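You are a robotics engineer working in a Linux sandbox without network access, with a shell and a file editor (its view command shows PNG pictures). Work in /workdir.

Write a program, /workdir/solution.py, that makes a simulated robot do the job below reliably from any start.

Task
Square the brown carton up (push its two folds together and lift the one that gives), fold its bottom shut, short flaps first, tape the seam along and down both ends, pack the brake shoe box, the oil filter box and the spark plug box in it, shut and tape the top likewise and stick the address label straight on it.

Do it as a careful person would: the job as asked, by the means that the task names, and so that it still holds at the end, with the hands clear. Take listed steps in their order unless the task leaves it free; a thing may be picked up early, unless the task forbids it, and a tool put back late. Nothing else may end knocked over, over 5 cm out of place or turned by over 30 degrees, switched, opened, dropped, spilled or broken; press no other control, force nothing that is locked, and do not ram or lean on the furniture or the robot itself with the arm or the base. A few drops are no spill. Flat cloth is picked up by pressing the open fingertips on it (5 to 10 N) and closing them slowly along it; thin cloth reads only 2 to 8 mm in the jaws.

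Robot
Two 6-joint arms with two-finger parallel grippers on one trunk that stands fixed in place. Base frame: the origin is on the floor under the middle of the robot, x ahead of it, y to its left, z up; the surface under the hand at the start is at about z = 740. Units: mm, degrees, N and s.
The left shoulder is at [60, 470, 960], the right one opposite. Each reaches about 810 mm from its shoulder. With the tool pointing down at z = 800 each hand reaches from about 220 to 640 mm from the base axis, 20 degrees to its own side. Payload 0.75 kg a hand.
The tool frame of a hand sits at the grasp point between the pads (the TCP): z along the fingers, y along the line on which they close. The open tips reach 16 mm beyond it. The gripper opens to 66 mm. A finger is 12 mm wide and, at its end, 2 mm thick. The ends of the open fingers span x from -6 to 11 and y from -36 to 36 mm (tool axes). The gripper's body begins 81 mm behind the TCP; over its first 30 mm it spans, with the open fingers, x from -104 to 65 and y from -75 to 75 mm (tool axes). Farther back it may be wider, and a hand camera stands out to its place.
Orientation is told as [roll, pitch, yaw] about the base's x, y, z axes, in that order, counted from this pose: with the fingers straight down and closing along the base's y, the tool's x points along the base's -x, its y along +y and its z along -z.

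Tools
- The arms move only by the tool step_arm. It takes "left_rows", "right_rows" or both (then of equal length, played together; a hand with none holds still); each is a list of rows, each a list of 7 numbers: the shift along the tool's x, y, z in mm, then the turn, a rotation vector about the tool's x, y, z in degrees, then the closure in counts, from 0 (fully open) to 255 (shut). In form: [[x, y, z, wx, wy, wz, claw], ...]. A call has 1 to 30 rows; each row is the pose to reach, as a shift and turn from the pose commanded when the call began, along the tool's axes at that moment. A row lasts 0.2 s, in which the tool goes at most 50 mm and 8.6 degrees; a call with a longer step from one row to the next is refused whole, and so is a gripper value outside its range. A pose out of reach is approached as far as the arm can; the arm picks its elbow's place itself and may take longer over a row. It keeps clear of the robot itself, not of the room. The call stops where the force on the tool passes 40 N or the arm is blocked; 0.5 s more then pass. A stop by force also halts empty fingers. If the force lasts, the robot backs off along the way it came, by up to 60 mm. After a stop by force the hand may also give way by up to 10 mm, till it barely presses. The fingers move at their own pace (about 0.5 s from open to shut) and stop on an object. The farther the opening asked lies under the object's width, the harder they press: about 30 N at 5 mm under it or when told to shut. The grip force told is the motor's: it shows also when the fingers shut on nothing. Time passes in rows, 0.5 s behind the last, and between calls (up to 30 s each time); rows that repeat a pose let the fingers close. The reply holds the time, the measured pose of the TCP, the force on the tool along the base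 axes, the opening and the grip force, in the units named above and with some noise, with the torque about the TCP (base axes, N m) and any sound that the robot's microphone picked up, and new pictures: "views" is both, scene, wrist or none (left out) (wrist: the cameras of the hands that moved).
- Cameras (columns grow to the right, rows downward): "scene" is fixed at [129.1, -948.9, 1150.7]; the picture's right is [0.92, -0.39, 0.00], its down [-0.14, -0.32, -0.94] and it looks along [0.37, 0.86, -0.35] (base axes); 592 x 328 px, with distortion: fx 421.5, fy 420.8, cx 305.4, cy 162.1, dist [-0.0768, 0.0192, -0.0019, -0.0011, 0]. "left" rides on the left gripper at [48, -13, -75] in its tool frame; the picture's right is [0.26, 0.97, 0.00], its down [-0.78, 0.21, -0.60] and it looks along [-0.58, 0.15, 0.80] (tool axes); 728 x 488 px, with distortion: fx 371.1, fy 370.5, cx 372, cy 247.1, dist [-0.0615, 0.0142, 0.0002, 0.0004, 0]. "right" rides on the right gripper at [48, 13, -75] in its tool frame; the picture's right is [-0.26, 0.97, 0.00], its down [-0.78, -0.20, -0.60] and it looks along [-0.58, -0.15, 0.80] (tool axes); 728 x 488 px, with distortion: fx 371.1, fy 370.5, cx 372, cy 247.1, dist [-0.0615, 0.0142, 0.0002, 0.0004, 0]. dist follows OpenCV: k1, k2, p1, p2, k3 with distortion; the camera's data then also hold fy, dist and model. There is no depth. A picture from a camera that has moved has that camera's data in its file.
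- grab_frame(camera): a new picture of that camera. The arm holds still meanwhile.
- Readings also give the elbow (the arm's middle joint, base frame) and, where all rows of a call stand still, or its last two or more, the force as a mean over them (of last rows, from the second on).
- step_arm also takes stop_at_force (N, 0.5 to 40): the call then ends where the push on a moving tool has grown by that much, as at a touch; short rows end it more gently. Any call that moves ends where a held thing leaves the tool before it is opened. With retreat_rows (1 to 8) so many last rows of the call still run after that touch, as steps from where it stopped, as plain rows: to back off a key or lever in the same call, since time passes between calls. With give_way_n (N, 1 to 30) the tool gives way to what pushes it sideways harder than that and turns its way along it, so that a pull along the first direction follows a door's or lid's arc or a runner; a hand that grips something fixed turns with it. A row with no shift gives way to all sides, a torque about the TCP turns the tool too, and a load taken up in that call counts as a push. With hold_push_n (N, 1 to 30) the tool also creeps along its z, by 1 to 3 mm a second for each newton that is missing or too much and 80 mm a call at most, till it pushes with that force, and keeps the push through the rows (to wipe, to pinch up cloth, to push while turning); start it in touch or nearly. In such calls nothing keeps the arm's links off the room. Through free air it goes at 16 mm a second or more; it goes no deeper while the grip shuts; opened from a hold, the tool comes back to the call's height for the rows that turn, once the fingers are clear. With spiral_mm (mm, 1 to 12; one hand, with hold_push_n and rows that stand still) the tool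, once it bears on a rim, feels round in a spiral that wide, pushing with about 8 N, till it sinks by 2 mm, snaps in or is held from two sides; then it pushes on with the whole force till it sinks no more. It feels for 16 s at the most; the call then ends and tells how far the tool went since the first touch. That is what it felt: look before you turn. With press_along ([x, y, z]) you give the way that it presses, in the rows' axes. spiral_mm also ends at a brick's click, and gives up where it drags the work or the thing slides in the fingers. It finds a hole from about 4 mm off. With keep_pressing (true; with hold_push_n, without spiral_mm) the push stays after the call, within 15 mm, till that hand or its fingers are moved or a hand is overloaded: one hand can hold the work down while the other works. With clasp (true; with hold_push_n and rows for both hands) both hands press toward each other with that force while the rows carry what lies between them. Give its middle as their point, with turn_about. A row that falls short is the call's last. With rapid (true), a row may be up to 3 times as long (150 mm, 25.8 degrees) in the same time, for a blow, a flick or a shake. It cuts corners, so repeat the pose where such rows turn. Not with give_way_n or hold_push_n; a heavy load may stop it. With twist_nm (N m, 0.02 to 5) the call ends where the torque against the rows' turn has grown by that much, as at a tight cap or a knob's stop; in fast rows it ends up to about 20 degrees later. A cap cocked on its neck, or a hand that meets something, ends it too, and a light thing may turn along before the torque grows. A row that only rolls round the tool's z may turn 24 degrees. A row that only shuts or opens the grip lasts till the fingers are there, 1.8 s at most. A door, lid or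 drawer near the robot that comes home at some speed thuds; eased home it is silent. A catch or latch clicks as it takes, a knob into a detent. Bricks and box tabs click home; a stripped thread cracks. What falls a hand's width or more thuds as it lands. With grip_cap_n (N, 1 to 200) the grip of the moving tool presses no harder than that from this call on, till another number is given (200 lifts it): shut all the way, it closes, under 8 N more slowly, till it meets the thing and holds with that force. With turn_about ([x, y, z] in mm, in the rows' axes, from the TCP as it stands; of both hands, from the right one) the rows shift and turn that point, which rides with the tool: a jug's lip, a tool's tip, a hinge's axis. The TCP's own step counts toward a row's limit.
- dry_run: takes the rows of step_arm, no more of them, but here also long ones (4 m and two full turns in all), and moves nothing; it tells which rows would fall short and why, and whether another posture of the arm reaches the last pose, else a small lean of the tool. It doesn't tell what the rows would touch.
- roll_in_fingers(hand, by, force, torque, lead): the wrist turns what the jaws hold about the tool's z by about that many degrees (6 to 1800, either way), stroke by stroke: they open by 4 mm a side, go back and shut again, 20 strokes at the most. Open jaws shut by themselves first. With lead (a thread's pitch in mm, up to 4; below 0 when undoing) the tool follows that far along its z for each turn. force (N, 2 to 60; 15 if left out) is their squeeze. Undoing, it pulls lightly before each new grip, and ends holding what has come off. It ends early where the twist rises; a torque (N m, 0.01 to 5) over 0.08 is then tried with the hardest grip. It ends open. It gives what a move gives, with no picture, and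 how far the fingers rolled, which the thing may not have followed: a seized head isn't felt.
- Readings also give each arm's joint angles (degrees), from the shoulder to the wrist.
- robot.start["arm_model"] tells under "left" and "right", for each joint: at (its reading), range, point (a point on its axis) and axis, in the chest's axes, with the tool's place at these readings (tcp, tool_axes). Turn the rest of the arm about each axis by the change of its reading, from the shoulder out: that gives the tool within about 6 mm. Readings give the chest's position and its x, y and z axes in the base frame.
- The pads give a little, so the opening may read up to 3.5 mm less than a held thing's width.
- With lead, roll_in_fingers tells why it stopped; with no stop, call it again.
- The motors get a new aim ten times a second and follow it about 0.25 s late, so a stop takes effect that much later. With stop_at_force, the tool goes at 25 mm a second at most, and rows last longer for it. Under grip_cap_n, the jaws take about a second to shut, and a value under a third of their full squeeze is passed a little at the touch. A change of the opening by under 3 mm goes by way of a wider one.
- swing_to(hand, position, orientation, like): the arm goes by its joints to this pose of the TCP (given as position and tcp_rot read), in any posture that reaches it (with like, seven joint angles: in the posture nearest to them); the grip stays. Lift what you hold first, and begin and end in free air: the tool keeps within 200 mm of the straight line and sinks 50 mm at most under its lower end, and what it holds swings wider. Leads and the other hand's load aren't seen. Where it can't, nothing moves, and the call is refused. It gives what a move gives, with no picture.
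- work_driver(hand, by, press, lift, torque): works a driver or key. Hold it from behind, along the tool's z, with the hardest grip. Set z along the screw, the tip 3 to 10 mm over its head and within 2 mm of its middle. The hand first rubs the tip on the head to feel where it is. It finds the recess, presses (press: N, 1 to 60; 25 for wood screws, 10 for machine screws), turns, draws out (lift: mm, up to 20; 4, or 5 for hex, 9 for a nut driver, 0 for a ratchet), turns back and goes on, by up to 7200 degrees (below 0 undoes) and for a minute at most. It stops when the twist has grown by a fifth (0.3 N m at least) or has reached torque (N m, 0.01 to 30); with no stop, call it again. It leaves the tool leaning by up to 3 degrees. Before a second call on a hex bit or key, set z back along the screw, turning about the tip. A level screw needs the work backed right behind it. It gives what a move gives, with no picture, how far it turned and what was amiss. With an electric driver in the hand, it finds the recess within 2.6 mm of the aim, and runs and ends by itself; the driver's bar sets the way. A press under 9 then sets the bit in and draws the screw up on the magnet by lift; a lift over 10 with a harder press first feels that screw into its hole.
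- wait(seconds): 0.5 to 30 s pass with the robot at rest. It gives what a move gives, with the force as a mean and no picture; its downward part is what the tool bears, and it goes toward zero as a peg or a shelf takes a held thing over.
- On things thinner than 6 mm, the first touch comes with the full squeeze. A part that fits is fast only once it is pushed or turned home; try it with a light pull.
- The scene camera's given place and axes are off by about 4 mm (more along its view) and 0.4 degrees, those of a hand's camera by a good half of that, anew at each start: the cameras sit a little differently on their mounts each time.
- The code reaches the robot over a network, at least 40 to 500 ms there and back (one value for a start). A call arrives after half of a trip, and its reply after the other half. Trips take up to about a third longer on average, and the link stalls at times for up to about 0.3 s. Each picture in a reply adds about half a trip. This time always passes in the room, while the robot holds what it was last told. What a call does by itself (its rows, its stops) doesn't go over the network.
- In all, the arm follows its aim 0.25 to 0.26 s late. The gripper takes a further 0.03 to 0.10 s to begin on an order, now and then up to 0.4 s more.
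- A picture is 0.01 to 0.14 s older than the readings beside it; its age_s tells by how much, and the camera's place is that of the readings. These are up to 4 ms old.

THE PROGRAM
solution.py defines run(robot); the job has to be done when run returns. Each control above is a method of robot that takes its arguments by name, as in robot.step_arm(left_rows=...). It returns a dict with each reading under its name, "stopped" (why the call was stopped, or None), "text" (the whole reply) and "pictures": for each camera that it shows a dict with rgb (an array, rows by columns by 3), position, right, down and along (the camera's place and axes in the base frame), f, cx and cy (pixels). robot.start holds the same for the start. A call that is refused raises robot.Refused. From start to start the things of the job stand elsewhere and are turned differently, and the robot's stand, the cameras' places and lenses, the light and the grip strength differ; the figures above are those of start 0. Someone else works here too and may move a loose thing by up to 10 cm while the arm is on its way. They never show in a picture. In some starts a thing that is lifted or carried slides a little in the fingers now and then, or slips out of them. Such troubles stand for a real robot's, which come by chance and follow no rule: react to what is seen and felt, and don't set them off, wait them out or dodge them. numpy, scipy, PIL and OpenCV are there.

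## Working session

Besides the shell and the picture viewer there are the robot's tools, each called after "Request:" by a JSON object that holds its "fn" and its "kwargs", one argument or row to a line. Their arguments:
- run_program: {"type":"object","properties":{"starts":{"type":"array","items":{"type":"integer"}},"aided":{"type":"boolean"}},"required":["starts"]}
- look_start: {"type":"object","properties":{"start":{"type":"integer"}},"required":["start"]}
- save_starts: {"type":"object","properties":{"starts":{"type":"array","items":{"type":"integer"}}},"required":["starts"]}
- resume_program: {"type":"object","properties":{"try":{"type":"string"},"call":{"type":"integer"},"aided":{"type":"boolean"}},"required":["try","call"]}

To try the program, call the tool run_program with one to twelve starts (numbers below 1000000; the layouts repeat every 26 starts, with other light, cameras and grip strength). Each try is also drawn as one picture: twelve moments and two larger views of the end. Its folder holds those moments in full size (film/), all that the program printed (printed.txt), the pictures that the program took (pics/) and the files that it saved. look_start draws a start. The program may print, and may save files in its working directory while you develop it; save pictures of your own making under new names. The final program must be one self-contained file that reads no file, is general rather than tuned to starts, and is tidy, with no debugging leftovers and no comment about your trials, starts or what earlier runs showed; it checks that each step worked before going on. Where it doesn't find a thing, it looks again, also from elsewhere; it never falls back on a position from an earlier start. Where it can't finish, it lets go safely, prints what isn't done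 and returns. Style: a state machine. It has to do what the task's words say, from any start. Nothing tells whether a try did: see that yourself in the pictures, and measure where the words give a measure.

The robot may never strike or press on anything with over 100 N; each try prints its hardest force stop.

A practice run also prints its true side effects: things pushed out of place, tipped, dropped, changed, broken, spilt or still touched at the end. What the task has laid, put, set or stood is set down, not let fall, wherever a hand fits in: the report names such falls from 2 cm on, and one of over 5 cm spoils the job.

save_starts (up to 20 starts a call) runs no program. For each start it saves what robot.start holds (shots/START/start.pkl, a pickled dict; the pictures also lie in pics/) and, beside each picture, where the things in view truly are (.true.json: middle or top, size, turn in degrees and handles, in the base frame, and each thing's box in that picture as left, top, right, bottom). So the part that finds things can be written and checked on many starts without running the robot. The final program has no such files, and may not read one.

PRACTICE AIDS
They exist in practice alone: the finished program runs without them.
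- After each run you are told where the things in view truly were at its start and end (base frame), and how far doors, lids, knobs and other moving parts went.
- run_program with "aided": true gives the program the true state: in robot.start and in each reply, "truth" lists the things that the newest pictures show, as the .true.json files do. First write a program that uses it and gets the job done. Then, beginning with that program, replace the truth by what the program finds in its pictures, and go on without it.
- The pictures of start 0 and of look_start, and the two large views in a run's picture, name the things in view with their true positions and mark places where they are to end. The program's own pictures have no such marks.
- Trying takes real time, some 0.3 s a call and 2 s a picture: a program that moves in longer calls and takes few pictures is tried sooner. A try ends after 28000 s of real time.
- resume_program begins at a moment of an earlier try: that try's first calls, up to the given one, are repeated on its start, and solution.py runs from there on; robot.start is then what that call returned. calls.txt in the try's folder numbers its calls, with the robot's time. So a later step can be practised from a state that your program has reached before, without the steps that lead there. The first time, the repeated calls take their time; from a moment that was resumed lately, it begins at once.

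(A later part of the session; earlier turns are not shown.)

```bash
cd /workdir/dev && cat kin.py vis.py geo.py
```

```text
import math
import numpy as np
import cv2
from scipy.spatial.transform import Rotation as Rot
from scipy.optimize import least_squares

HANDS = ('left', 'right')
TABLE = 740.0
EX, EY, EZ = np.eye(3)
DOWN = np.diag([-1.0, 1.0, -1.0])
SHOULDER = {'left': np.array([60.0, 470.0, 960.0]), 'right': np.array([60.0, -470.0, 960.0])}
SIGN = {'left': np.array([-1, 1, 1, -1, 1, -1.0]), 'right': np.ones(6)}
Q_LO = np.array([-175, -104, 2, -175, -105, -175.0])
Q_HI = np.array([175, 70, 178, 175, 126, 175.0])
UPPER, UPPER_BEND, FORE, WRIST = math.hypot(60, 300), math.degrees(math.atan2(60, 300)), 300.0, 199.7


def vec(*a):
    return np.array(a, float)


def unit(v):
    v = np.asarray(v, float)
    return v / np.linalg.norm(v)


def rx(d):
    c, s = math.cos(math.radians(d)), math.sin(math.radians(d))
    return np.array([[1, 0, 0], [0, c, -s], [0, s, c]])


def ry(d):
    c, s = math.cos(math.radians(d)), math.sin(math.radians(d))
    return np.array([[c, 0, s], [0, 1, 0], [-s, 0, c]])


def rz(d):
    c, s = math.cos(math.radians(d)), math.sin(math.radians(d))
    return np.array([[c, -s, 0], [s, c, 0], [0, 0, 1]])


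def expm(w):
    """Rotation matrix of a rotation vector in degrees."""
    return cv2.Rodrigues(np.radians(np.asarray(w, float)))[0]


def logm(R):
    return Rot.from_matrix(R).as_rotvec(degrees=True)


def from_rpy(r):
    return rz(r[2]) @ ry(r[1]) @ rx(r[0]) @ DOWN


def to_rpy(R):
    return Rot.from_matrix(R @ DOWN).as_euler('xyz', degrees=True)


def aim(z, y):
    """Tool axes with the fingers along z, closing as nearly along y as can be."""
    z = unit(z)
    y = unit(np.asarray(y, float) - z * np.dot(y, z))
    return np.column_stack([np.cross(y, z), y, z])


def pose(p, R=np.eye(3)):
    T = np.eye(4)
    T[:3, :3], T[:3, 3] = R, p
    return T


def inv(T):
    return pose(-T[:3, :3].T @ T[:3, 3], T[:3, :3].T)


def apply(T, P):
    return np.asarray(P, float) @ T[:3, :3].T + T[:3, 3]


def wrap(a, period=360.0):
    return (a + period / 2) % period - period / 2


def chain(hand, q):
    """Tool pose, and a point on and the direction of each joint axis."""
    R1 = rz(q[0])
    R2 = R1 @ ry(q[1])
    R3 = R2 @ ry(q[2])
    R4 = R3 @ rz(q[3])
    R5 = R4 @ ry(q[4])
    s = SHOULDER[hand]
    e = s + R2 @ vec(60, 0, 300)
    w = e + FORE * R3[:, 2]
    T = pose(w + WRIST * R5[:, 2], R5 @ rz(q[5]))
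    return T, np.array([s, s, e, w, w, w]), np.array([EZ, R1[:, 1], R1[:, 1], R3[:, 2], R4[:, 1], R5[:, 2]])


def fk(hand, q):
    return chain(hand, q)[0]


def ik(hand, T, near=None):
    """Joint angles for a tool pose (the wrist's posture nearest to `near`), or None beyond the arm's length."""
    w = T[:3, 3] - WRIST * T[:3, 2] - SHOULDER[hand]
    r, d = math.hypot(w[0], w[1]), np.linalg.norm(w)
    c = (d * d - UPPER ** 2 - FORE ** 2) / (2 * UPPER * FORE)
    if abs(c) > 1:
        return None
    bend = math.acos(c)
    q1 = math.degrees(math.atan2(w[1], w[0]))
    q2 = math.degrees(math.atan2(r, w[2]) - math.atan2(FORE * math.sin(bend), UPPER + FORE * c)) - UPPER_BEND
    q3 = math.degrees(bend) + UPPER_BEND
    M = (rz(q1) @ ry(q2 + q3)).T @ T[:3, :3]
    q5 = math.degrees(math.acos(min(1, max(-1, M[2, 2]))))
    q4 = math.degrees(math.atan2(M[1, 2], M[0, 2]))
    q6 = math.degrees(math.atan2(M[2, 1], -M[2, 0]))
    a, b = vec(q1, q2, q3, q4, q5, q6), vec(q1, q2, q3, wrap(q4 + 180), -q5, wrap(q6 + 180))
    if near is None:
        return a
    for q in (a, b):
        q[[3, 5]] = near[[3, 5]] + wrap(q[[3, 5]] - near[[3, 5]])
    return a if np.abs(a - near).sum() <= np.abs(b - near).sum() else b


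def slack(q):
    """Degrees left to the nearest joint stop or to the stretched elbow."""
    if q is None:
        return -99.0
    return float(min((q - Q_LO).min(), (Q_HI - q).min(), q[2] - 22))


def joints(hand, reading):
    return np.delete(np.array(reading[hand + '_joint angles'], float), 2) * SIGN[hand]


def read_pose(hand, reading):
    return pose(reading[hand + '_position'], from_rpy(reading[hand + '_tcp_rot']))


def blend(A, B, s):
    return pose(A[:3, 3] + s * (B[:3, 3] - A[:3, 3]), A[:3, :3] @ expm(s * logm(A[:3, :3].T @ B[:3, :3])))


def apart(A, B):
    return float(np.linalg.norm(A[:3, 3] - B[:3, 3])), float(np.linalg.norm(logm(A[:3, :3].T @ B[:3, :3])))


class View:
    """A picture with its lens and the camera's pose (columns: right, down, along)."""

    def __init__(self, pic):
        self.rgb = np.ascontiguousarray(pic['rgb'])
        self.h, self.w = self.rgb.shape[:2]
        self.K = np.array([[pic['f'], 0, pic['cx']], [0, pic.get('fy', pic['f']), pic['cy']], [0, 0, 1.0]])
        self.dist = np.array(pic.get('dist', np.zeros(5)), float)
        u, _, vt = np.linalg.svd(np.column_stack([pic['right'], pic['down'], pic['along']]))
        self.T = pose(pic['position'], u @ vt)

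    def project(self, P, T=None):
        T = self.T if T is None else T
        c = (np.asarray(P, float) - T[:3, 3]) @ T[:3, :3]
        z = np.maximum(c[..., 2], 1e-3)
        x, y = c[..., 0] / z, c[..., 1] / z
        r2 = np.minimum(x * x + y * y, 2.5)
        k1, k2, p1, p2, k3 = self.dist
        s = 1 + r2 * (k1 + r2 * (k2 + r2 * k3))
        xc, yc = np.clip(x, -2, 2), np.clip(y, -2, 2)
        u = x * s + 2 * p1 * xc * yc + p2 * (r2 + 2 * xc * xc)
        v = y * s + p1 * (r2 + 2 * yc * yc) + 2 * p2 * xc * yc
        return np.stack([self.K[0, 0] * u + self.K[0, 2], self.K[1, 1] * v + self.K[1, 2]], -1)

    def rays(self, px, T=None):
        T = self.T if T is None else T
        n = cv2.undistortPoints(np.asarray(px, float).reshape(-1, 1, 2), self.K, self.dist).reshape(-1, 2)
        return np.column_stack([n, np.ones(len(n))]) @ T[:3, :3].T

    def on_level(self, px, z, T=None):
        T = self.T if T is None else T
        d = self.rays(px, T)
        return T[:3, 3] + d * ((z - T[2, 3]) / np.minimum(d[:, 2], -1e-6))[:, None]

CAMERA = {'left': pose((48, -13, -75), aim((-0.58, 0.15, 0.80), (-0.78, 0.21, -0.60))),
          'right': pose((48, 13, -75), aim((-0.58, -0.15, 0.80), (-0.78, -0.20, -0.60)))}



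def grid(xs, ys, zs, step=13.0):
    """Points on the faces of a box."""
    axes = [np.linspace(a, b, max(2, int((b - a) / step) + 2)) for a, b in (xs, ys, zs)]
    P = np.stack(np.meshgrid(*axes, indexing='ij'), -1).reshape(-1, 3)
    return P[((P == P.min(0)) | (P == P.max(0))).any(1)]


def block(T, xs, ys, zs):
    """A box given by its extents in the frame T: its centre's pose and half sizes."""
    lo, hi = np.array([xs, ys, zs], float).T
    return T @ pose((lo + hi) / 2), (hi - lo) / 2


HAND_PARTS = [((-38, 25), (-75, 75), (-104, -78)), ((25, 63), (-25, 25), (-97, -73)),
              ((-115, -38), (-25, 25), (-145, -98)), ((-35, 35), (-35, 35), (-230, -104))]
HAND_POINTS = np.vstack([grid(*part, step=16) for part in HAND_PARTS])
FINGER_Z, FINGER_THICK = [15, 0, -20, -40, -60, -78], [2, 7, 14, 24, 28, 28]


def finger_points(width, skip):
    """Points on both fingers, without the last `skip` mm of their tips."""
    points = []
    for z in np.arange(15.0 - skip, -79, -11):
        s = min(1, (15 - z) / 73)
        inner, outer = width / 2 + 0.087 * (15 - z), width / 2 + np.interp(-z, np.negative(FINGER_Z), FINGER_THICK)
        points += [(x, y, z) for x in np.linspace(-1.5 - 26.5 * s, 8.5 + 21.5 * s, 2 + int(3 * s))
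                   for y in (inner, outer, -inner, -outer)]
    return np.array(points).reshape(-1, 3)


def hand_blocks(T, width):
    fingers = [((-14, 18), (-width / 2 - 14, width / 2 + 14), (-20, 15)),
               ((-28, 30), (-width / 2 - 28, width / 2 + 28), (-78, -20))]
    return [block(T, *part) for part in HAND_PARTS + fingers]


def link_blocks(hand, q):
    _, P, _ = chain(hand, q)
    return [block(pose(a, aim(b - a, np.cross(b - a, EZ + 0.01))), (-r, r), (-r, r), (-20, np.linalg.norm(b - a) + 20))
            for a, b, r in ((P[1], P[2], 42), (P[2], P[3], 36))]


def clearance(points, blocks):
    """Least distance from the points to the boxes; below zero inside."""
    least = 200.0
    middle = points.mean(0)
    radius = np.linalg.norm(points - middle, axis=1).max()
    for T, half in blocks:
        if np.linalg.norm(np.maximum(np.abs((middle - T[:3, 3]) @ T[:3, :3]) - half, 0)) - radius < least:
            d = np.abs((points - T[:3, 3]) @ T[:3, :3]) - half
            out = np.maximum(d, 0)
            least = min(least, (np.sqrt((out * out).sum(1)) + np.minimum(d.max(1), 0)).min())
    return least


LONG, WIDE, TALL, FLAP = 220.0, 150.0, 101.0, 76.0
SIDES = ('front', 'right', 'back', 'left')
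ROBOT_STAND = block(np.eye(4), (-400, 175), (-700, 700), (700, 853))


class Carton:
    """The carton. Its frame lies in its middle: x along the long walls, y toward the top, z from front to back."""

    def __init__(self, T, shear=2.0, flaps=None):
        self.T, self.shear = T, shear
        self.flaps = {(side, end): 0.0 for side in SIDES for end in (-1, 1)}
        self.flaps.update(flaps or {})

    def but(self, T=None, shear=None, flaps=None):
        return Carton(self.T if T is None else T, self.shear if shear is None else shear, {**self.flaps, **(flaps or {})})

    def wall(self, side):
        """Frame in the middle of a wall's card: y toward the top, z outward."""
        u = ry(-self.shear) @ EX
        at, out = (-WIDE / 2 * u, -EZ) if side in ('front', 'back') else (LONG / 2 * EX, np.cross(EY, u))
        sign = 1 if side in ('front', 'right') else -1
        return self.T @ pose(sign * (at + 2 * out), aim(sign * out, EY))

    def flap(self, side, end, angle=None):
        """Frame on a flap's crease: y toward its free edge, z outward."""
        angle = self.flaps[side, end] if angle is None else angle
        crease = 50.8 if side in ('front', 'back') else 46.8
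        return self.wall(side) @ pose((0, end * crease, 0), rz(90 - 90 * end) @ rx(-angle))

    def blocks(self):
        boxes = []
        for side in SIDES:
            half = LONG / 2 if side in ('front', 'back') else WIDE / 2
            boxes.append(block(self.wall(side), (-half, half), (-TALL / 2, TALL / 2), (-1.5, 1.5)))
            boxes += [block(self.flap(side, end), (3 - half, half - 3), (0, FLAP), (-1.5, 1.5)) for end in (-1, 1)]
        return boxes

    @staticmethod
    def lying(front, shear, flaps=None):
        """The carton on its front wall, from the frame under that wall's middle."""
        return Carton(front @ pose(3.5 * EZ + WIDE / 2 * ry(-shear) @ EX), shear, flaps)


class Room:
    """What one arm has to keep clear of."""

    def __init__(self, hand, blocks, width=66.0, skip=0.0):
        self.hand, self.blocks = hand, list(blocks) + [ROBOT_STAND]
        self.points = np.vstack([HAND_POINTS, finger_points(width, skip)])

    def gap(self, q):
        T, P, _ = chain(self.hand, q)
        points = apply(T, self.points)
        forearm = P[2] + np.linspace(0, 1, 12)[:, None] * (P[3] - P[2])
        return min(clearance(points, self.blocks), points[:, 2].min() - TABLE, clearance(forearm, self.blocks) - 38)

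    def way(self, start, goal, offset, margin=18.0):
        """A clear path of joint angles, by two random trees that grow toward each other."""
        scale = vec(8, 8, 6, 3, 3.5, 1.5)
        ends = [(q, self.gap(q) - 2) for q in (start, goal)]

        def free(a, b):
            n = int(np.linalg.norm((b - a) * scale) / 14) + 1
            for k in np.argsort(np.arange(1, n + 1) * 0.618 % 1) + 1:
                q = a + (b - a) * k / n
                need = min([margin] + [gap + 0.12 * np.linalg.norm((q - end) * scale) for end, gap in ends])
                if slack(q - offset) < 0.6 or self.gap(q) < need:
                    return False
            return True

        def tidy(path):
            for _ in range(25):
                if len(path) > 2:
                    i, j = sorted(rng.choice(len(path), 2, replace=False))
                    if j > i + 1 and free(path[i], path[j]):
                        path = path[:i + 1] + path[j:]
            return path

        rng = np.random.default_rng(0)
        if free(start, goal):
            return [goal]
        trees = [[(start, None)], [(goal, None)]]
        for k in range(900):
            grown, other = trees[k % 2], trees[1 - k % 2]
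            mix = start + rng.uniform(-0.1, 1.1) * (goal - start)
            aimed = mix + vec(0, -12, 0, 0, 0, 0) + rng.normal(0, 1, 6) * vec(12, 14, 16, 15, 15, 15) * (0.5 + k / 200)
            node = min(grown, key=lambda n: np.linalg.norm((n[0] - aimed) * scale))
            q = node[0] + (aimed - node[0]) * min(1, 110 / np.linalg.norm((aimed - node[0]) * scale))
            if not free(node[0], q):
                continue
            grown.append((q, node))
            near = min(other, key=lambda n: np.linalg.norm((n[0] - q) * scale))
            if free(q, near[0]):
                halves = [[], []]
                for half, n in zip(halves, (grown[-1], near)):
                    while n is not None:
                        half.append(n[0])
                        n = n[1]
                return tidy(halves[k % 2][::-1] + halves[1 - k % 2])[1:]
        return None
```

```bash
cd /workdir/dev && cat mot.py xb.py xs.py xg.py e_sq3.py
```

```text
# Servo model, per joint: sag (degrees per N m of weight), friction at rest and its growth with the load.
SAG = vec(0, 0.154, 0.11, 0.6, 0.4, 0)
STICK = vec(0.24, 0.15, 0.10, 0.30, 0.12, 0.42)
STICK_LOAD = vec(0, 0.07, 0.085, 0.1, 0.06, 0.5)
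FLEX = vec(0, 0.03, -0.2, 0, 0, 0)
GIVE = vec(0.78, 0.2, 0.17, 0.6, 0.4, 2.0)
OPEN, SHUT = 0, 255


class Trouble(Exception):
    """A step did not work."""


class Arm:
    """One arm: turns true tool poses into commands, allowing for joint offsets, sag and friction."""

    def __init__(self, hand, reading):
        self.hand = hand
        self.offset = np.zeros(6)
        self.mount = np.eye(4)
        self.load = (0.0, np.zeros(3))
        self.way = np.zeros(6)
        self.bias = np.zeros(6)
        self.point = vec(3.5, 0, 15)
        self.grip = OPEN if reading[hand + '_gripper_width'] > 60 else SHUT
        self.take(reading)
        self.adopt()

    def take(self, reading):
        self.read = read_pose(self.hand, reading)
        q = ik(self.hand, self.read, joints(self.hand, reading))
        self.q_read = joints(self.hand, reading) if q is None else q
        self.width = reading[self.hand + '_gripper_width']
        self.force = np.array(reading[self.hand + '_force'], float)

    def adopt(self):
        """Takes the pose that the arm is in as its goal."""
        self.sent, self.q, self.goal = self.read.copy(), self.true_joints(self.q_read), self.actual
        self.way, self.bias, self.press = np.zeros(6), np.zeros(6), np.zeros(3)

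    def weight(self, q):
        T, P, A = chain(self.hand, q)
        tau = np.zeros(6)
        for mass, at, n in ((0.8, (P[1] + P[2]) / 2, 2), (0.75, (P[2] + P[3]) / 2, 3),
                            (1.0, apply(T, (0, 0, -120)), 6), (self.load[0], apply(T, self.load[1]), 6)):
            d = at - P[:n]
            tau[:n] += 0.00981 * mass * (A[:n, 1] * d[:, 0] - A[:n, 0] * d[:, 1])
        return tau

    def true_joints(self, q_read, offset=None):
        return q_read + (self.offset if offset is None else offset) + FLEX * self.weight(q_read)

    @property
    def actual(self):
        return fk(self.hand, self.true_joints(self.q_read))

    def command(self, q, way, press=None):
        tau = self.weight(q)
        aimed = q - self.offset - (FLEX + SAG) * tau + way * (STICK + STICK_LOAD * np.abs(tau)) + self.bias
        if press is not None and press.any():
            T, P, A = chain(self.hand, q)
            aimed += GIVE * (A * np.cross(apply(T, self.point) - P, press)).sum(1) / 1000
        return np.clip(aimed, Q_LO + 0.1, Q_HI - 0.1)

    def reaches(self, poses, start=None, margin=1.5):
        """The last joint angles if the arm can pass through all poses in turn, else None."""
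        q = self.q if start is None else start
        for T in poses:
            q = ik(self.hand, T, q)
            if q is None or slack(q - self.offset) < margin:
                return None
        return q


class Body:
    """Both arms and the cameras."""

    def __init__(self, robot):
        self.robot = robot
        self.last = robot.start
        self.arm = {h: Arm(h, robot.start) for h in HANDS}
        self.left, self.right = self.arm['left'], self.arm['right']
        self.scene_fix = np.eye(4)

    def note(self, reply):
        if 'left_position' in reply:
            self.last = reply
            for arm in self.arm.values():
                arm.take(reply)
        return reply

    def move(self, left=None, right=None, grips=None, press=None, speed=30.0, turn=6.0, hold=0, least=1, **options):
        """Plays lists of true tool poses, the two hands in step, while their pushes change to `press`."""
        plan = {h: [p] if isinstance(p, np.ndarray) else list(p) for h, p in (('left', left), ('right', right))
                if p is not None}
        for h, grip in (grips or {}).items():
            self.arm[h].grip = grip
            plan.setdefault(h, [self.arm[h].goal])
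        for h in press or {}:
            plan.setdefault(h, [self.arm[h].goal])
            least = max(least, math.ceil(np.linalg.norm(press[h] - self.arm[h].press) / 4))
        count = max(len(p) for p in plan.values())
        poses, before = {h: [] for h in plan}, {h: self.arm[h].goal for h in plan}
        for i in range(count):
            target = {h: p[min(i, len(p) - 1)] for h, p in plan.items()}
            gaps = np.array([apart(before[h], target[h]) for h in plan]) / (speed, turn)
            n = max(math.ceil(least / count), math.ceil(gaps.max() - 1e-6))
            for h in plan:
                poses[h] += [blend(before[h], target[h], (k + 1) / n) for k in range(n)]
            before = target
        steps = {}
        for h in plan:
            arm, steps[h] = self.arm[h], []
            q, way, turning = arm.q, arm.way.copy(), arm.q.copy()
            for k, T in enumerate(poses[h] + poses[h][-1:] * hold):
                push = arm.press + min(1, (k + 1) / len(poses[h])) * ((press or {}).get(h, arm.press) - arm.press)
                q = ik(h, T, q)
                if q is None or slack(q - arm.offset) < 0.5:
                    raise Trouble(f'the {h} arm does not reach {np.round(T[:3, 3])} {np.round(to_rpy(T[:3, :3]))} {q}')
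                moved = np.abs(q - turning) > 0.06
                way = np.where(moved, np.sign(q - turning), way)
                turning = np.where(moved, q, turning)
                steps[h].append((T, q, way, push, fk(h, arm.command(q, way, push))))
        return self.send(steps, options)

    def send(self, steps, options):
        spread = {h: [] for h in steps}
        before = {h: self.arm[h].sent for h in steps}
        for row in zip(*steps.values()):
            gaps = np.array([apart(before[h], s[4]) for h, s in zip(steps, row)]) / (49.0, 8.4)
            n = max(1, math.ceil(gaps.max()))
            for h, s in zip(steps, row):
                spread[h] += [s[:4] + (blend(before[h], s[4], (k + 1) / n),) for k in range(n)]
                before[h] = s[4]
        total = len(next(iter(spread.values())))
        size = math.ceil(total / math.ceil(total / 30))
        for first in range(0, total, size):
            rows = {}
            for h, s in spread.items():
                local = [inv(self.arm[h].sent) @ step[4] for step in s[first:first + size]]
                rows[h + '_rows'] = [[*map(float, D[:3, 3]), *map(float, logm(D[:3, :3])), self.arm[h].grip]
                                     for D in local]
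            reply = self.note(self.robot.step_arm(**rows, **options))
            for h, s in spread.items():
                arm = self.arm[h]
                if reply['stopped']:
                    arm.adopt()
                else:
                    arm.goal, arm.q, arm.way, arm.press, arm.sent = s[first:first + size][-1]
            if reply['stopped']:
                return False
        return True

    def swing(self, hand, T, q=None):
        """Goes to a pose by the joints; this also ties the command to a known pose."""
        arm = self.arm[hand]
        if q is None:
            q = ik(hand, T, arm.q)
            if slack(q) < 2:
                q = ik(hand, T)
        if slack(q) < 1:
            raise Trouble(f'the {hand} arm does not reach {np.round(T[:3, 3])}')
        arm.bias = np.zeros(6)
        way = np.where(np.abs(q - arm.q) > 0.06, np.sign(q - arm.q), arm.way)
        qc = arm.command(q, way)
        sent = fk(hand, qc)
        try:
            reply = self.note(self.robot.swing_to(
                hand=hand, position=[float(a) for a in sent[:3, 3]], orientation=[float(a) for a in to_rpy(sent[:3, :3])],
                like=[float(a) for a in np.insert(qc * SIGN[hand], 2, 0)]))
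        except self.robot.Refused as why:
            raise Trouble(f'the {hand} arm cannot swing: {why}')
        if reply['stopped']:
            arm.adopt()
            return False
        arm.goal, arm.q, arm.way, arm.press, arm.sent = T.copy(), q, way, np.zeros(3), sent
        return True

    def room(self, hand, blocks, width=None, skip=0.0):
        """The obstacles for one arm: the given boxes and the other arm where it stands."""
        other = self.arm[HANDS[hand == 'left']]
        blocks = list(blocks) + hand_blocks(other.goal, other.width) + link_blocks(other.hand, other.q)
        return Room(hand, blocks, self.arm[hand].width if width is None else width, skip)

    def travel(self, hand, T, blocks, q=None, grip=None):
        """Goes through free air to a pose, round the obstacles."""
        arm = self.arm[hand]
        if q is None:
            postures = [ik(hand, T, arm.q), ik(hand, T), ik(hand, T, vec(0, 0, 90, 0, -60, 0))]
            q = next((p for p in postures if p is not None and slack(p - arm.offset) > 2), None)
        if q is None:
            raise Trouble(f'the {hand} arm does not reach {np.round(T[:3, 3])}')
        width = arm.width if grip is None else max(arm.width, 66 * (1 - grip / 255))
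        path = self.room(hand, blocks, width).way(arm.q, q, arm.offset)
        if path is None:
            raise Trouble(f'the {hand} arm finds no clear way')
        arm.bias, steps, before = np.zeros(6), [], arm.q
        arm.grip = arm.grip if grip is None else grip
        for p in path:
            n = 1 + int(np.max(np.abs(p - before) / (3.5, 3.5, 4.5, 6, 6, 7)))
            way = np.where(np.abs(p - before) > 0.06, np.sign(p - before), arm.way)
            for s in np.arange(1, n + 1) / n:
                at = before + s * (p - before)
                steps.append((fk(hand, at), at, way, np.zeros(3), fk(hand, arm.command(at, way))))
            before = p
        return self.send({hand: steps}, {})

    def settle(self, *hands, within=1.2):
        """Takes out what is left of the error in free air."""
        for _ in range(3):
            steps = {}
            for h in hands:
                arm = self.arm[h]
                off, turned = apart(arm.actual, arm.goal)
                if off > within or turned > within * 0.7:
                    error = arm.q - arm.true_joints(arm.q_read)
                    big = np.abs(error) > 0.05
                    same = big & (np.sign(error) == arm.way)
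                    arm.bias = arm.bias + np.where(same | (big & (np.abs(error) > 0.4)), error, 0)
                    way = np.where(big, np.sign(error), arm.way)
                    steps[h] = [(arm.goal, arm.q, way, arm.press, fk(h, arm.command(arm.q, way, arm.press)))]
            if not steps:
                return
            self.send(steps, {})

    def grasp(self, **grips):
        self.move(grips=grips, hold=2)

    def look(self, camera):
        return self.placed(camera, self.note(self.robot.grab_frame(camera=camera))['pictures'][camera])

    def placed(self, camera, picture):
        """The picture, with its camera where it truly is."""
        view = View(picture)
        view.camera, view.told = camera, view.T.copy()
        if camera == 'scene':
            view.T = view.told @ self.scene_fix
        else:
            arm = self.arm[camera]
            view.q_read, view.local, view.width = arm.q_read.copy(), inv(arm.read) @ view.told, arm.width
            view.tool = arm.actual
            view.T = view.tool @ view.local @ arm.mount
        return view

import pickle, time, builtins, traceback
np.set_printoptions(suppress=True, precision=1, linewidth=220)
_out = open('out.txt', 'w')
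def print(*a):
    builtins.print(*a, file=_out, flush=True)
DRY = False
CAL11 = dict(left=([-.31,-.06,.46,1.11,.28,2.14],[1.27,-1.16,-.7,-.22,-.1,-.1]), right=([1.24,.93,-.37,-3.44,-.1,-3.34],[1.56,.9,4.06,-.2,.14,.06]))
class XB(Body):
    def __init__(s, robot, cal=CAL11):
        s.watch = ['brown carton']; s.truth = {}; s.now = {}; s.views = []; s.calls = 0; s.log = []
        super().__init__(robot)
        for h, (o, m) in (cal or {}).items():
            s.arm[h].offset = vec(*o); s.arm[h].mount = pose(m[:3], expm(m[3:])); s.arm[h].adopt()
        s.note(robot.start); s.calls = 0
    def note(s, r):
        s.calls += 1
        if r.get('pictures'):
            s.now = {t['name'].replace('brown carton ', ''): t for t in r.get('truth', [])}
            s.truth.update(s.now)
        if r.get('stopped'): print('STOPPED', r['stopped'])
        for l in (r.get('text') or '').split('\n'):
            if l and not l.startswith(('t:', 'left_', 'right_', 'chest', 'stopped', 'picture')) and s.calls > 1: print('TXT', l[:200])
        return super().note(r)
    def show(s, tag='', hs=HANDS):
        t = f"#{s.calls} {tag} t={s.last['t']:.0f}"
        for h in HANDS:
            a = s.arm[h]; s.log.append((h, ik(h, a.sent, a.q_read), a.q_read, a.force, np.array(s.last[h + '_wrist_torque']), a.weight(a.q_read)))
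        for h in hs:
            a = s.arm[h]; A = a.actual
            t += f" | {h[0]} {A[:3,3].round()} e{A[:3,3]-a.goal[:3,3]} {logm(A[:3,:3]@a.goal[:3,:3].T)} F{a.force.round()} w{a.width}"
        print(t.replace('. ', ' ').replace('.]', ']').replace('  ', ' ').replace('  ', ' '))
    def angles(s):
        ang = ' '.join(f"{k[0]}{k.split()[1][0].upper()}={t['now']:.0f}" for k, t in sorted(s.now.items()) if 'now' in t and (abs(t['now']) > 1.5 and k != 'back wall'))
        line = ang + ''.join(f" {k.split()[-1]}{[round(a) for a in t['centre']]} y{t['yaw']:.0f} t{t['tilt']}" for k, t in s.now.items() if k in s.watch)
        if line != getattr(s, 'line', ''): print('    ', line)
        s.line = line
    def look(s, camera='scene'):
        v = super().look(camera); v.truth = dict(s.now); v.call = s.calls; v.arms = {h: (s.arm[h].actual, s.arm[h].width) for h in HANDS}
        s.views.append(dict(v.__dict__)); s.angles(); return v
    def save(s):
        pickle.dump(s.views, open('views.pkl', 'wb')); pickle.dump(s.log, open('log.pkl', 'wb'))
    def sync(s):
        for h in HANDS: s.swing(h, s.arm[h].goal)
    def carton(s):
        '''the model fitted to the truth of the parts in the last picture'''
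        N = s.now; fl = {}; shear = getattr(s, 'K', Carton(np.eye(4))).shear
        old = getattr(s, 'K', None)
        if old: fl = dict(old.flaps)
        for k, t in N.items():
            w = k.split()
            if w[-1] == 'flap': fl[w[0], 1 if w[1] == 'top' else -1] = t['now']
            if w[-1] == 'wall': shear = 180 - t['now'] if w[0] == 'back' else t['now']
        K = Carton(np.eye(4), shear, fl); A, B = [], []
        for k, t in N.items():
            w = k.split()
            if k == 'brown carton': A.append(K.wall('front')[:3, 3]); B.append(t['centre'])
            if w[-1] == 'wall': A.append(K.wall(w[0])[:3, 3]); B.append(t['centre'])
            if w[-1] == 'flap':
                F = K.flap(w[0], 1 if w[1] == 'top' else -1); A += [F[:3, 3], apply(F, (0, 38, 0))]; B += [t['pivot'], t['centre']]
        A, B = np.array(A), np.array(B, float)
        R = Rot.align_vectors(B - B.mean(0), A - A.mean(0))[0].as_matrix()
        K.T = pose(B.mean(0) - R @ A.mean(0), R); s.K = K
        res = np.abs(apply(K.T, A) - B).max()
        print('     K', K.T[:3, 3], 'X', (K.T[:3, 0] * 100).round(), 'Y', (K.T[:3, 1] * 100).round(), f'res {res:.1f}')
        return K
    def things(s):
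        out = []
        for k, t in s.truth.items():
            if 'size' in t and 'centre' in t and k not in ('brown carton', 'address label', 'red tape gun'):
                out.append((pose(t['centre'], rz(t['yaw'])), np.array(t['size']) / 2))
        G = pose([464, -426, 740], rz(10))
        out += [block(G, (-153, -22), (-30, -9), (0, 44)), block(G, (-22, 94), (-46, 62), (0, 58)), block(G, (94, 154), (-62, -15), (0, 54))]
        return out + [block(np.eye(4), (733, 926), (-310, 110), (740, 1005))]
def run(robot):
    b = XB(robot)
    try: exp(b)
    except Exception: print(traceback.format_exc())
    b.save()
def tip(p, z, y, off=(0,0,14)):
    R = aim(z, y); return pose(vec(*p) - R @ vec(*off), R)
def camat(b, h, pos, target, right, up=14):
    z = unit(vec(*target) - vec(*pos)); x = unit(vec(*right) - z*(z@vec(*right)))
    C = pose(pos, np.column_stack([x, np.cross(z, x), z]) @ rx(-up))
    return C @ inv(CAMERA[h])
def glide(b, h, T, q=None):
    a = b.arm[h]
    if q is None:
        q = ik(h, T, a.q)
        if slack(q) < 2: q = ik(h, T)
    n = max(1, int(np.abs(q - a.q).max() / 3))
    return b.move(**{h: [fk(h, a.q + (q - a.q) * (k + 1) / n) for k in range(n)]})

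def cframe(b):
    b.look(); t = b.truth['brown carton']
    return pose([t['centre'][0], t['centre'][1], 740], rz(t['yaw']))
def square(b, C, top=95):
    X = C[:3, 0]
    def L(x, z=0, y=0): return C @ tip([x, y, z + 2.8], ry(-45) @ -EZ, EZ, (3.5, 2, 15))
    def Rr(t, x, z, y=0): return C @ tip([x, y, z - 2.9], ry(t) @ -EZ, -EY, (-1.5, 0, 15))
    def arc(th, rho=150):
        f = vec(110, 0, 3.5) + ry(-th) @ vec(rho, 0, -(150 - rho) / 4)
        return Rr(min(32 + th * .4, 58), f[0], f[2])
    W = b.things() + Carton.lying(C, 2).blocks()
    b.travel('left', L(-118, 40, 25), W, grip=SHUT); b.travel('right', Rr(32, 272, 40), W)
    b.move(left=L(-118, 0, 25), right=Rr(32, 268, 8.7), speed=8); b.settle(*HANDS, within=0.6); b.show('down')
    b.move(left=L(-110, 0, 25), right=Rr(32, 260, 8.7), speed=4)
    b.move(press=dict(left=14 * X - 2 * EZ, right=-14 * X)); b.show('squeeze')
    b.move(right=[Rr(32, 260 - up * up / 600, 8.7 + up) for up in (20, 45)], speed=4); b.show('up'); b.look()
    b.move(right=[arc(th) for th in (24, 30)], press=dict(left=3 * X - 2 * EZ, right=-2 * X), speed=6); b.show('30'); b.look()
    b.move(right=[arc(th, 150 - min(10, max(0, th - 38) / 2)) for th in np.arange(38, top + 1, 5.7)], press=dict(right=0 * X), speed=8); b.show('top'); b.look()
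    b.move(right=[arc(th, 140) for th in np.arange(top, 40, -6)], speed=8); b.show('back'); b.look()
    b.robot.wait(seconds=10); b.look(); b.carton()

ROLLER = vec(142, -50, 29)
def gunpose(at, d, lean, n=EZ):
    """roller centre at `at`, travel direction d, handle leaning forward by lean"""
    x = -unit(n); y = -unit(d)
    return pose(at, np.column_stack([x, y, np.cross(x, y)]) @ rz(lean)) @ pose(-ROLLER)
def gunhold(b, g=-105):
    """tool pose in gun frame, from truth"""
    b.look(); t = b.now['red tape gun']
    c = apply(inv(b.right.actual), t['centre'])
    beta = math.degrees(math.atan2(c[2], -c[0]))
    print('gun centre in tool', c, 'beta', beta, t.get('handles'), t['tilt'], 'handle in tool', apply(inv(b.right.actual), t['handles'][0]))
    g = -93 - np.linalg.norm(apply(inv(b.right.actual), t['handles'][0])[[0, 2]])
    return pose([g, -19.5, 29], ry(-beta) @ DOWN)
def pickgun(b, G, g=-105, tilt=28):
    T = G @ pose([g, -19.5, 29], DOWN)
    b.move(right=pose([0,0,110]) @ T, grips=dict(right=60))
    b.move(right=T, speed=15); b.settle('right')
    b.grasp(right=SHUT); b.show('shut', ['right']); print(b.last['right_grasp_force'])
    b.right.load = (0.25, vec(0, 0, 0))
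    b.move(right=G @ pose([g + 60, -19.5, 250], ry(-tilt * .7) @ DOWN), speed=15)
    b.right.load = (0.46, vec(0, 0, 130))
    b.move(right=G @ pose([g + 80, -19.5, 330], ry(-tilt) @ DOWN), speed=15); b.show('lifted', ['right'])
    return gunhold(b, g)
def exp(b):
    b.sync()
    C = cframe(b); b.carton(); square(b, C)
```

Request:
{"fn": "run_program", "kwargs": {
  "starts": [11],
  "aided": true
}}

```text
start 11: the program ran to its end; ended at 51 s after 19 calls; force stops 1, the hardest at 40 N; side effects: carton left is still touched; picture: runs/019_start11/film.png
truly, at the start (base frame, mm): brown carton middle [440.0, -25.0, 742.0], turned -90.0 degrees; brake shoe box middle [375.0, 225.0, 757.0], turned 0.0 degrees; brown carton inside top [395.0, -25.0, 818.0], turned -90.0 degrees; oil filter box middle [446.0, 360.0, 760.0], turned 148.0 degrees; spark plug box middle [341.0, 160.0, 752.0], turned 167.0 degrees; address label middle [545.0, 220.0, 815.0], turned -90.0 degrees; brown carton front bottom flap middle [351.0, -25.0, 742.0], turned to 0.0 degrees (shut 90.0, open 0.0); brown carton back bottom flap middle [351.0, -175.0, 751.0], turned to 0.0 degrees (shut 90.0, open 0.0); brown carton left bottom flap middle [355.0, 10.0, 748.0], turned to 0.0 degrees (shut 90.0, open 0.0); brown carton back wall middle [440.0, -175.0, 751.0], turned to 178.0 degrees (shut 90.0, open 0.0); brown carton left wall middle [440.0, 10.0, 748.0], turned to 2.0 degrees (shut 90.0, open 0.0); label feeder middle [571.0, 220.0, 777.0], turned -90.0 degrees; brown carton front top flap middle [529.0, -25.0, 742.0], turned to 0.0 degrees (shut 90.0, open 0.0); brown carton left top flap middle [525.0, 10.0, 748.0], turned to 0.0 degrees (shut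 90.0, open 0.0); brown carton back top flap middle [529.0, -175.0, 751.0], turned to 0.0 degrees (shut 90.0, open 0.0); red tape gun middle [464.0, -426.0, 769.0], turned 10.0 degrees
truly, at the end (base frame, mm): brown carton middle [445.0, 2.0, 742.0], turned -94.0 degrees; brake shoe box middle [375.0, 225.0, 757.0], turned 0.0 degrees; brown carton inside top [400.0, 5.0, 818.0], turned -94.0 degrees; oil filter box middle [446.0, 360.0, 760.0], turned 148.0 degrees; spark plug box middle [341.0, 160.0, 752.0], turned 167.0 degrees; address label middle [547.0, 217.0, 815.0], turned -88.0 degrees; brown carton left wall middle [447.0, 37.0, 748.0], turned to 2.0 degrees (shut 90.0, open 0.0); brown carton left top flap middle [532.0, 31.0, 748.0], turned to 0.0 degrees (shut 90.0, open 0.0); brown carton left bottom flap middle [363.0, 43.0, 748.0], turned to 0.0 degrees (shut 90.0, open 0.0); brown carton front top flap middle [534.0, -4.0, 742.0], turned to 0.0 degrees (shut 90.0, open 0.0); brown carton front bottom flap middle [356.0, 8.0, 742.0], turned to 0.0 degrees (shut 90.0, open 0.0); brown carton back wall middle [435.0, -148.0, 751.0], turned to 178.0 degrees (shut 90.0, open 0.0); brown carton back top flap middle [523.0, -154.0, 751.0], turned to 0.0 degrees (shut 90.0, open 0.0); brown carton back bottom flap middle [346.0, -141.0, 751.0], turned to 0.0 degrees (shut 90.0, open 0.0); label feeder middle [573.0, 218.0, 777.0], turned -88.0 degrees; red tape gun middle [464.0, -426.0, 769.0], turned 10.0 degrees
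truly, parts that move: brown carton front bottom flap turns from 90 (shut) to 0 (open) degrees: 0 at the start, 0 to 0 on the way, 0 at the end; brown carton back bottom flap turns from 90 (shut) to 0 (open) degrees: 0 at the start, 0 to 0 on the way, 0 at the end; brown carton left bottom flap turns from 90 (shut) to 0 (open) degrees: 0 at the start, 0 to 0 on the way, 0 at the end; brown carton back wall turns from 90 (shut) to 0 (open) degrees: 178 at the start, 178 to 178 on the way, 178 at the end; brown carton left wall turns from 90 (shut) to 0 (open) degrees: 2 at the start, 2 to 2 on the way, 2 at the end; brown carton front top flap turns from 90 (shut) to 0 (open) degrees: 0 at the start, 0 to 0 on the way, 0 at the end; brown carton left top flap turns from 90 (shut) to 0 (open) degrees: 0 at the start, 0 to 0 on the way, 0 at the end; brown carton back top flap turns from 90 (shut) to 0 (open) degrees: 0 at the start, 0 to 0 on the way, 0 at the end
```

```bash
cd /workdir && cat dev/o.sh && dev/o.sh; cat dev/e_sq2.py
```

```text
#!/bin/bash
# print the last run's log, and montage of its pictures: o.sh [cols scale first last]
cd /workdir; R=$(ls -d runs/* | tail -1); date +%T; echo $R; grep -v '^ *$' $R/out.txt | cut -c1-260
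python3 - "$@" <<'P'
exec(open('/workdir/dev/tools.py').read())
a=sys.argv[1:]; V=views()
if len(a)>2: V=[V[int(i)] for i in a[2:] if int(i)<len(V)]
ims=[cv2.resize(v.rgb[...,::-1],(728,int(728*v.h/v.w)),interpolation=cv2.INTER_CUBIC) for v in V]
if V: mont(ims,'/workdir/view/a.png',int(a[0]) if a else 3,float(a[1]) if a else 0.8,[f'#{v.call} {v.camera}' for v in V])
P
06:25:29
runs/019_start11
TXT taken
     lW=2 carton[440, -25, 742] y-90 t0
     K [ 440.  -100.   746.4] X [  -0. -100.    0.] Y [100.  -0.  -0.] res 0.3
TXT left joints allow a turn about the tool's z of: [280.0, -60.0]
TXT left joints allow a turn about the tool's z of: [330.0, -10.0]
TXT right joints allow a turn about the tool's z of: [290.0, -60.0]
STOPPED stopped in row 5 (left hand): the force on the tool passed its limit at 40 N (the readings are from after the stop); the commanded pose is now the measured one
TXT left joints allow a turn about the tool's z of: [330.0, -20.0]
TXT right joints allow a turn about the tool's z of: [290.0, -50.0]
TXT stops so far: 1, the hardest at 40 N
#7 down t=19 | l [467 100 779] e[0 0 0] [0 0 0] F[-4 2 3] w0.0 | r [ 439 -302 757] e[0 0 0] [0 0 0] F[ 0 -0 -0] w66.0
TXT left joints allow a turn about the tool's z of: [330.0, -20.0]
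TXT right joints allow a turn about the tool's z of: [290.0, -50.0]
TXT stops so far: 1, the hardest at 40 N
TXT left joints allow a turn about the tool's z of: [330.0, -20.0]
TXT right joints allow a turn about the tool's z of: [290.0, -50.0]
TXT stops so far: 1, the hardest at 40 N
#9 squeeze t=22 | l [437 61 765] e[-24.9 -36.4 13.5] [-0.8 -1 -4 ] F[-5 4 2] w0.0 | r [ 430 -267 763] e[-10.2 27.3 5.6] [ 0.6 -0.3 3.1] F[-1 -1 -5] w66.0
TXT right joints allow a turn about the tool's z of: [280.0, -60.0]
TXT stops so far: 1, the hardest at 40 N
#10 up t=26 | l [437 60 766] e[-24.5 -36.7 13.7] [-0.8 -1.1 -4 ] F[-5 4 1] w0.0 | r [ 429 -263 814] e[-10.7 28.3 11.2] [ 0.8 -0.8 3.4] F[-0 -2 -4] w66.0
TXT taken
     lW=2 carton[445, 2, 742] y-94 t0
TXT left joints allow a turn about the tool's z of: [330.0, -20.0]
TXT right joints allow a turn about the tool's z of: [290.0, -50.0]
TXT stops so far: 1, the hardest at 40 N
#12 30 t=28 | l [459 83 763] e[ -2.5 -13.9 11.3] [-0.7 -1.2 -1.1] F[-1 0 3] w0.0 | r [ 440 -269 835] e[0.1 7.7 9.5] [ 0.3 -1.4 0.9] F[ 7 2 -4] w66.0
TXT taken
TXT right joints allow a turn about the tool's z of: [290.0, -50.0]
TXT stops so far: 1, the hardest at 40 N
#14 top t=34 | l [459 84 762] e[ -2.7 -13.4 10.4] [-0.6 -1.1 -1 ] F[-0 1 3] w0.0 | r [ 443 -139 896] e[ 3.4 -0.2 8.9] [ 0.4 -1.2 -0.5] F[-7 -3 2] w66.0
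TXT taken
TXT right joints allow a turn about the tool's z of: [300.0, -50.0]
TXT stops so far: 1, the hardest at 40 N
#16 back t=39 | l [459 84 762] e[ -2.8 -12.9 9.6] [-0.7 -1 -1 ] F[-1 -0 2] w0.0 | r [ 443 -254 847] e[3 1 7.4] [ 0.1 -1 -0.3] F[ 1 -0 3] w66.0
TXT taken
TXT taken
     K [439.7 -72.8 746.4] X [  -7. -100.    0.] Y [100.  -7.  -0.] res 0.6
def exp(b):
    b.sync()
    b.watch = []
    def frame():
        b.look(); t = b.truth['brown carton']
        return pose([t['centre'][0], t['centre'][1], 740], rz(t['yaw']))
    C = frame()
    dz = dict(left=0, right=-2.9)
    def L(t, x, z, y=0): return C @ tip([x, y, z + dz['left']], ry(-t) @ -EZ, EY, (-1.5, 0, 15))
    def Rr(t, x, z, y=0): return C @ tip([x, y, z + dz['right']], ry(t) @ -EZ, -EY, (-1.5, 0, 15))
    b.move(left=L(10, -125, 90), right=Rr(20, 275, 90))
    for tl, zl, tr, zr in ((25, 4.5, 32, 8.7), (25, 4.5, 32, 10.7), (25, 4.5, 32, 6.7), (28, 6, 32, 8.7), (28, 6, 32, 10.7), (23, 3.5, 32, 8.7)):
        b.move(left=L(tl, -122, 12), right=Rr(tr, 272, 16), speed=10)
        b.move(left=L(tl, -118, zl), right=Rr(tr, 268, zr), speed=4); b.settle(*HANDS, within=0.6); b.show(f'var {tl} {zl} {tr} {zr}')
        s = 16
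        b.move(left=L(tl, -110 + s, zl, -6), right=Rr(tr, 260 - s, zr, -4), speed=4); b.show(f's{s}')
        for up in (20, 45):
            b.move(right=Rr(tr, 260 - s - up * up / 300, zr + up, -4), speed=4); b.show(f'up{up}'); b.look()
        if b.now['left wall']['now'] > 8:
            for th in (30, 45, 60, 75, 90):
                f = vec(110, 0, 3) + ry(-th) @ vec(150, 0, 0)
                b.move(left=L(tl, -110 + s * (1 - th / 100), zl, -3), right=Rr(tr + th * .4, f[0] - s * (1 - th / 100), f[2]), speed=6); b.show(f'th{th}'); b.look()
            b.move(right=pose([0,-90,0]) @ b.right.goal, speed=8); b.look(); b.robot.wait(seconds=10); b.look()
            break
        b.move(right=Rr(tr, 260 - s, zr), speed=10)
        b.move(left=L(tl, -122, zl), right=Rr(tr, 272, zr), speed=10)
        C = frame()
```

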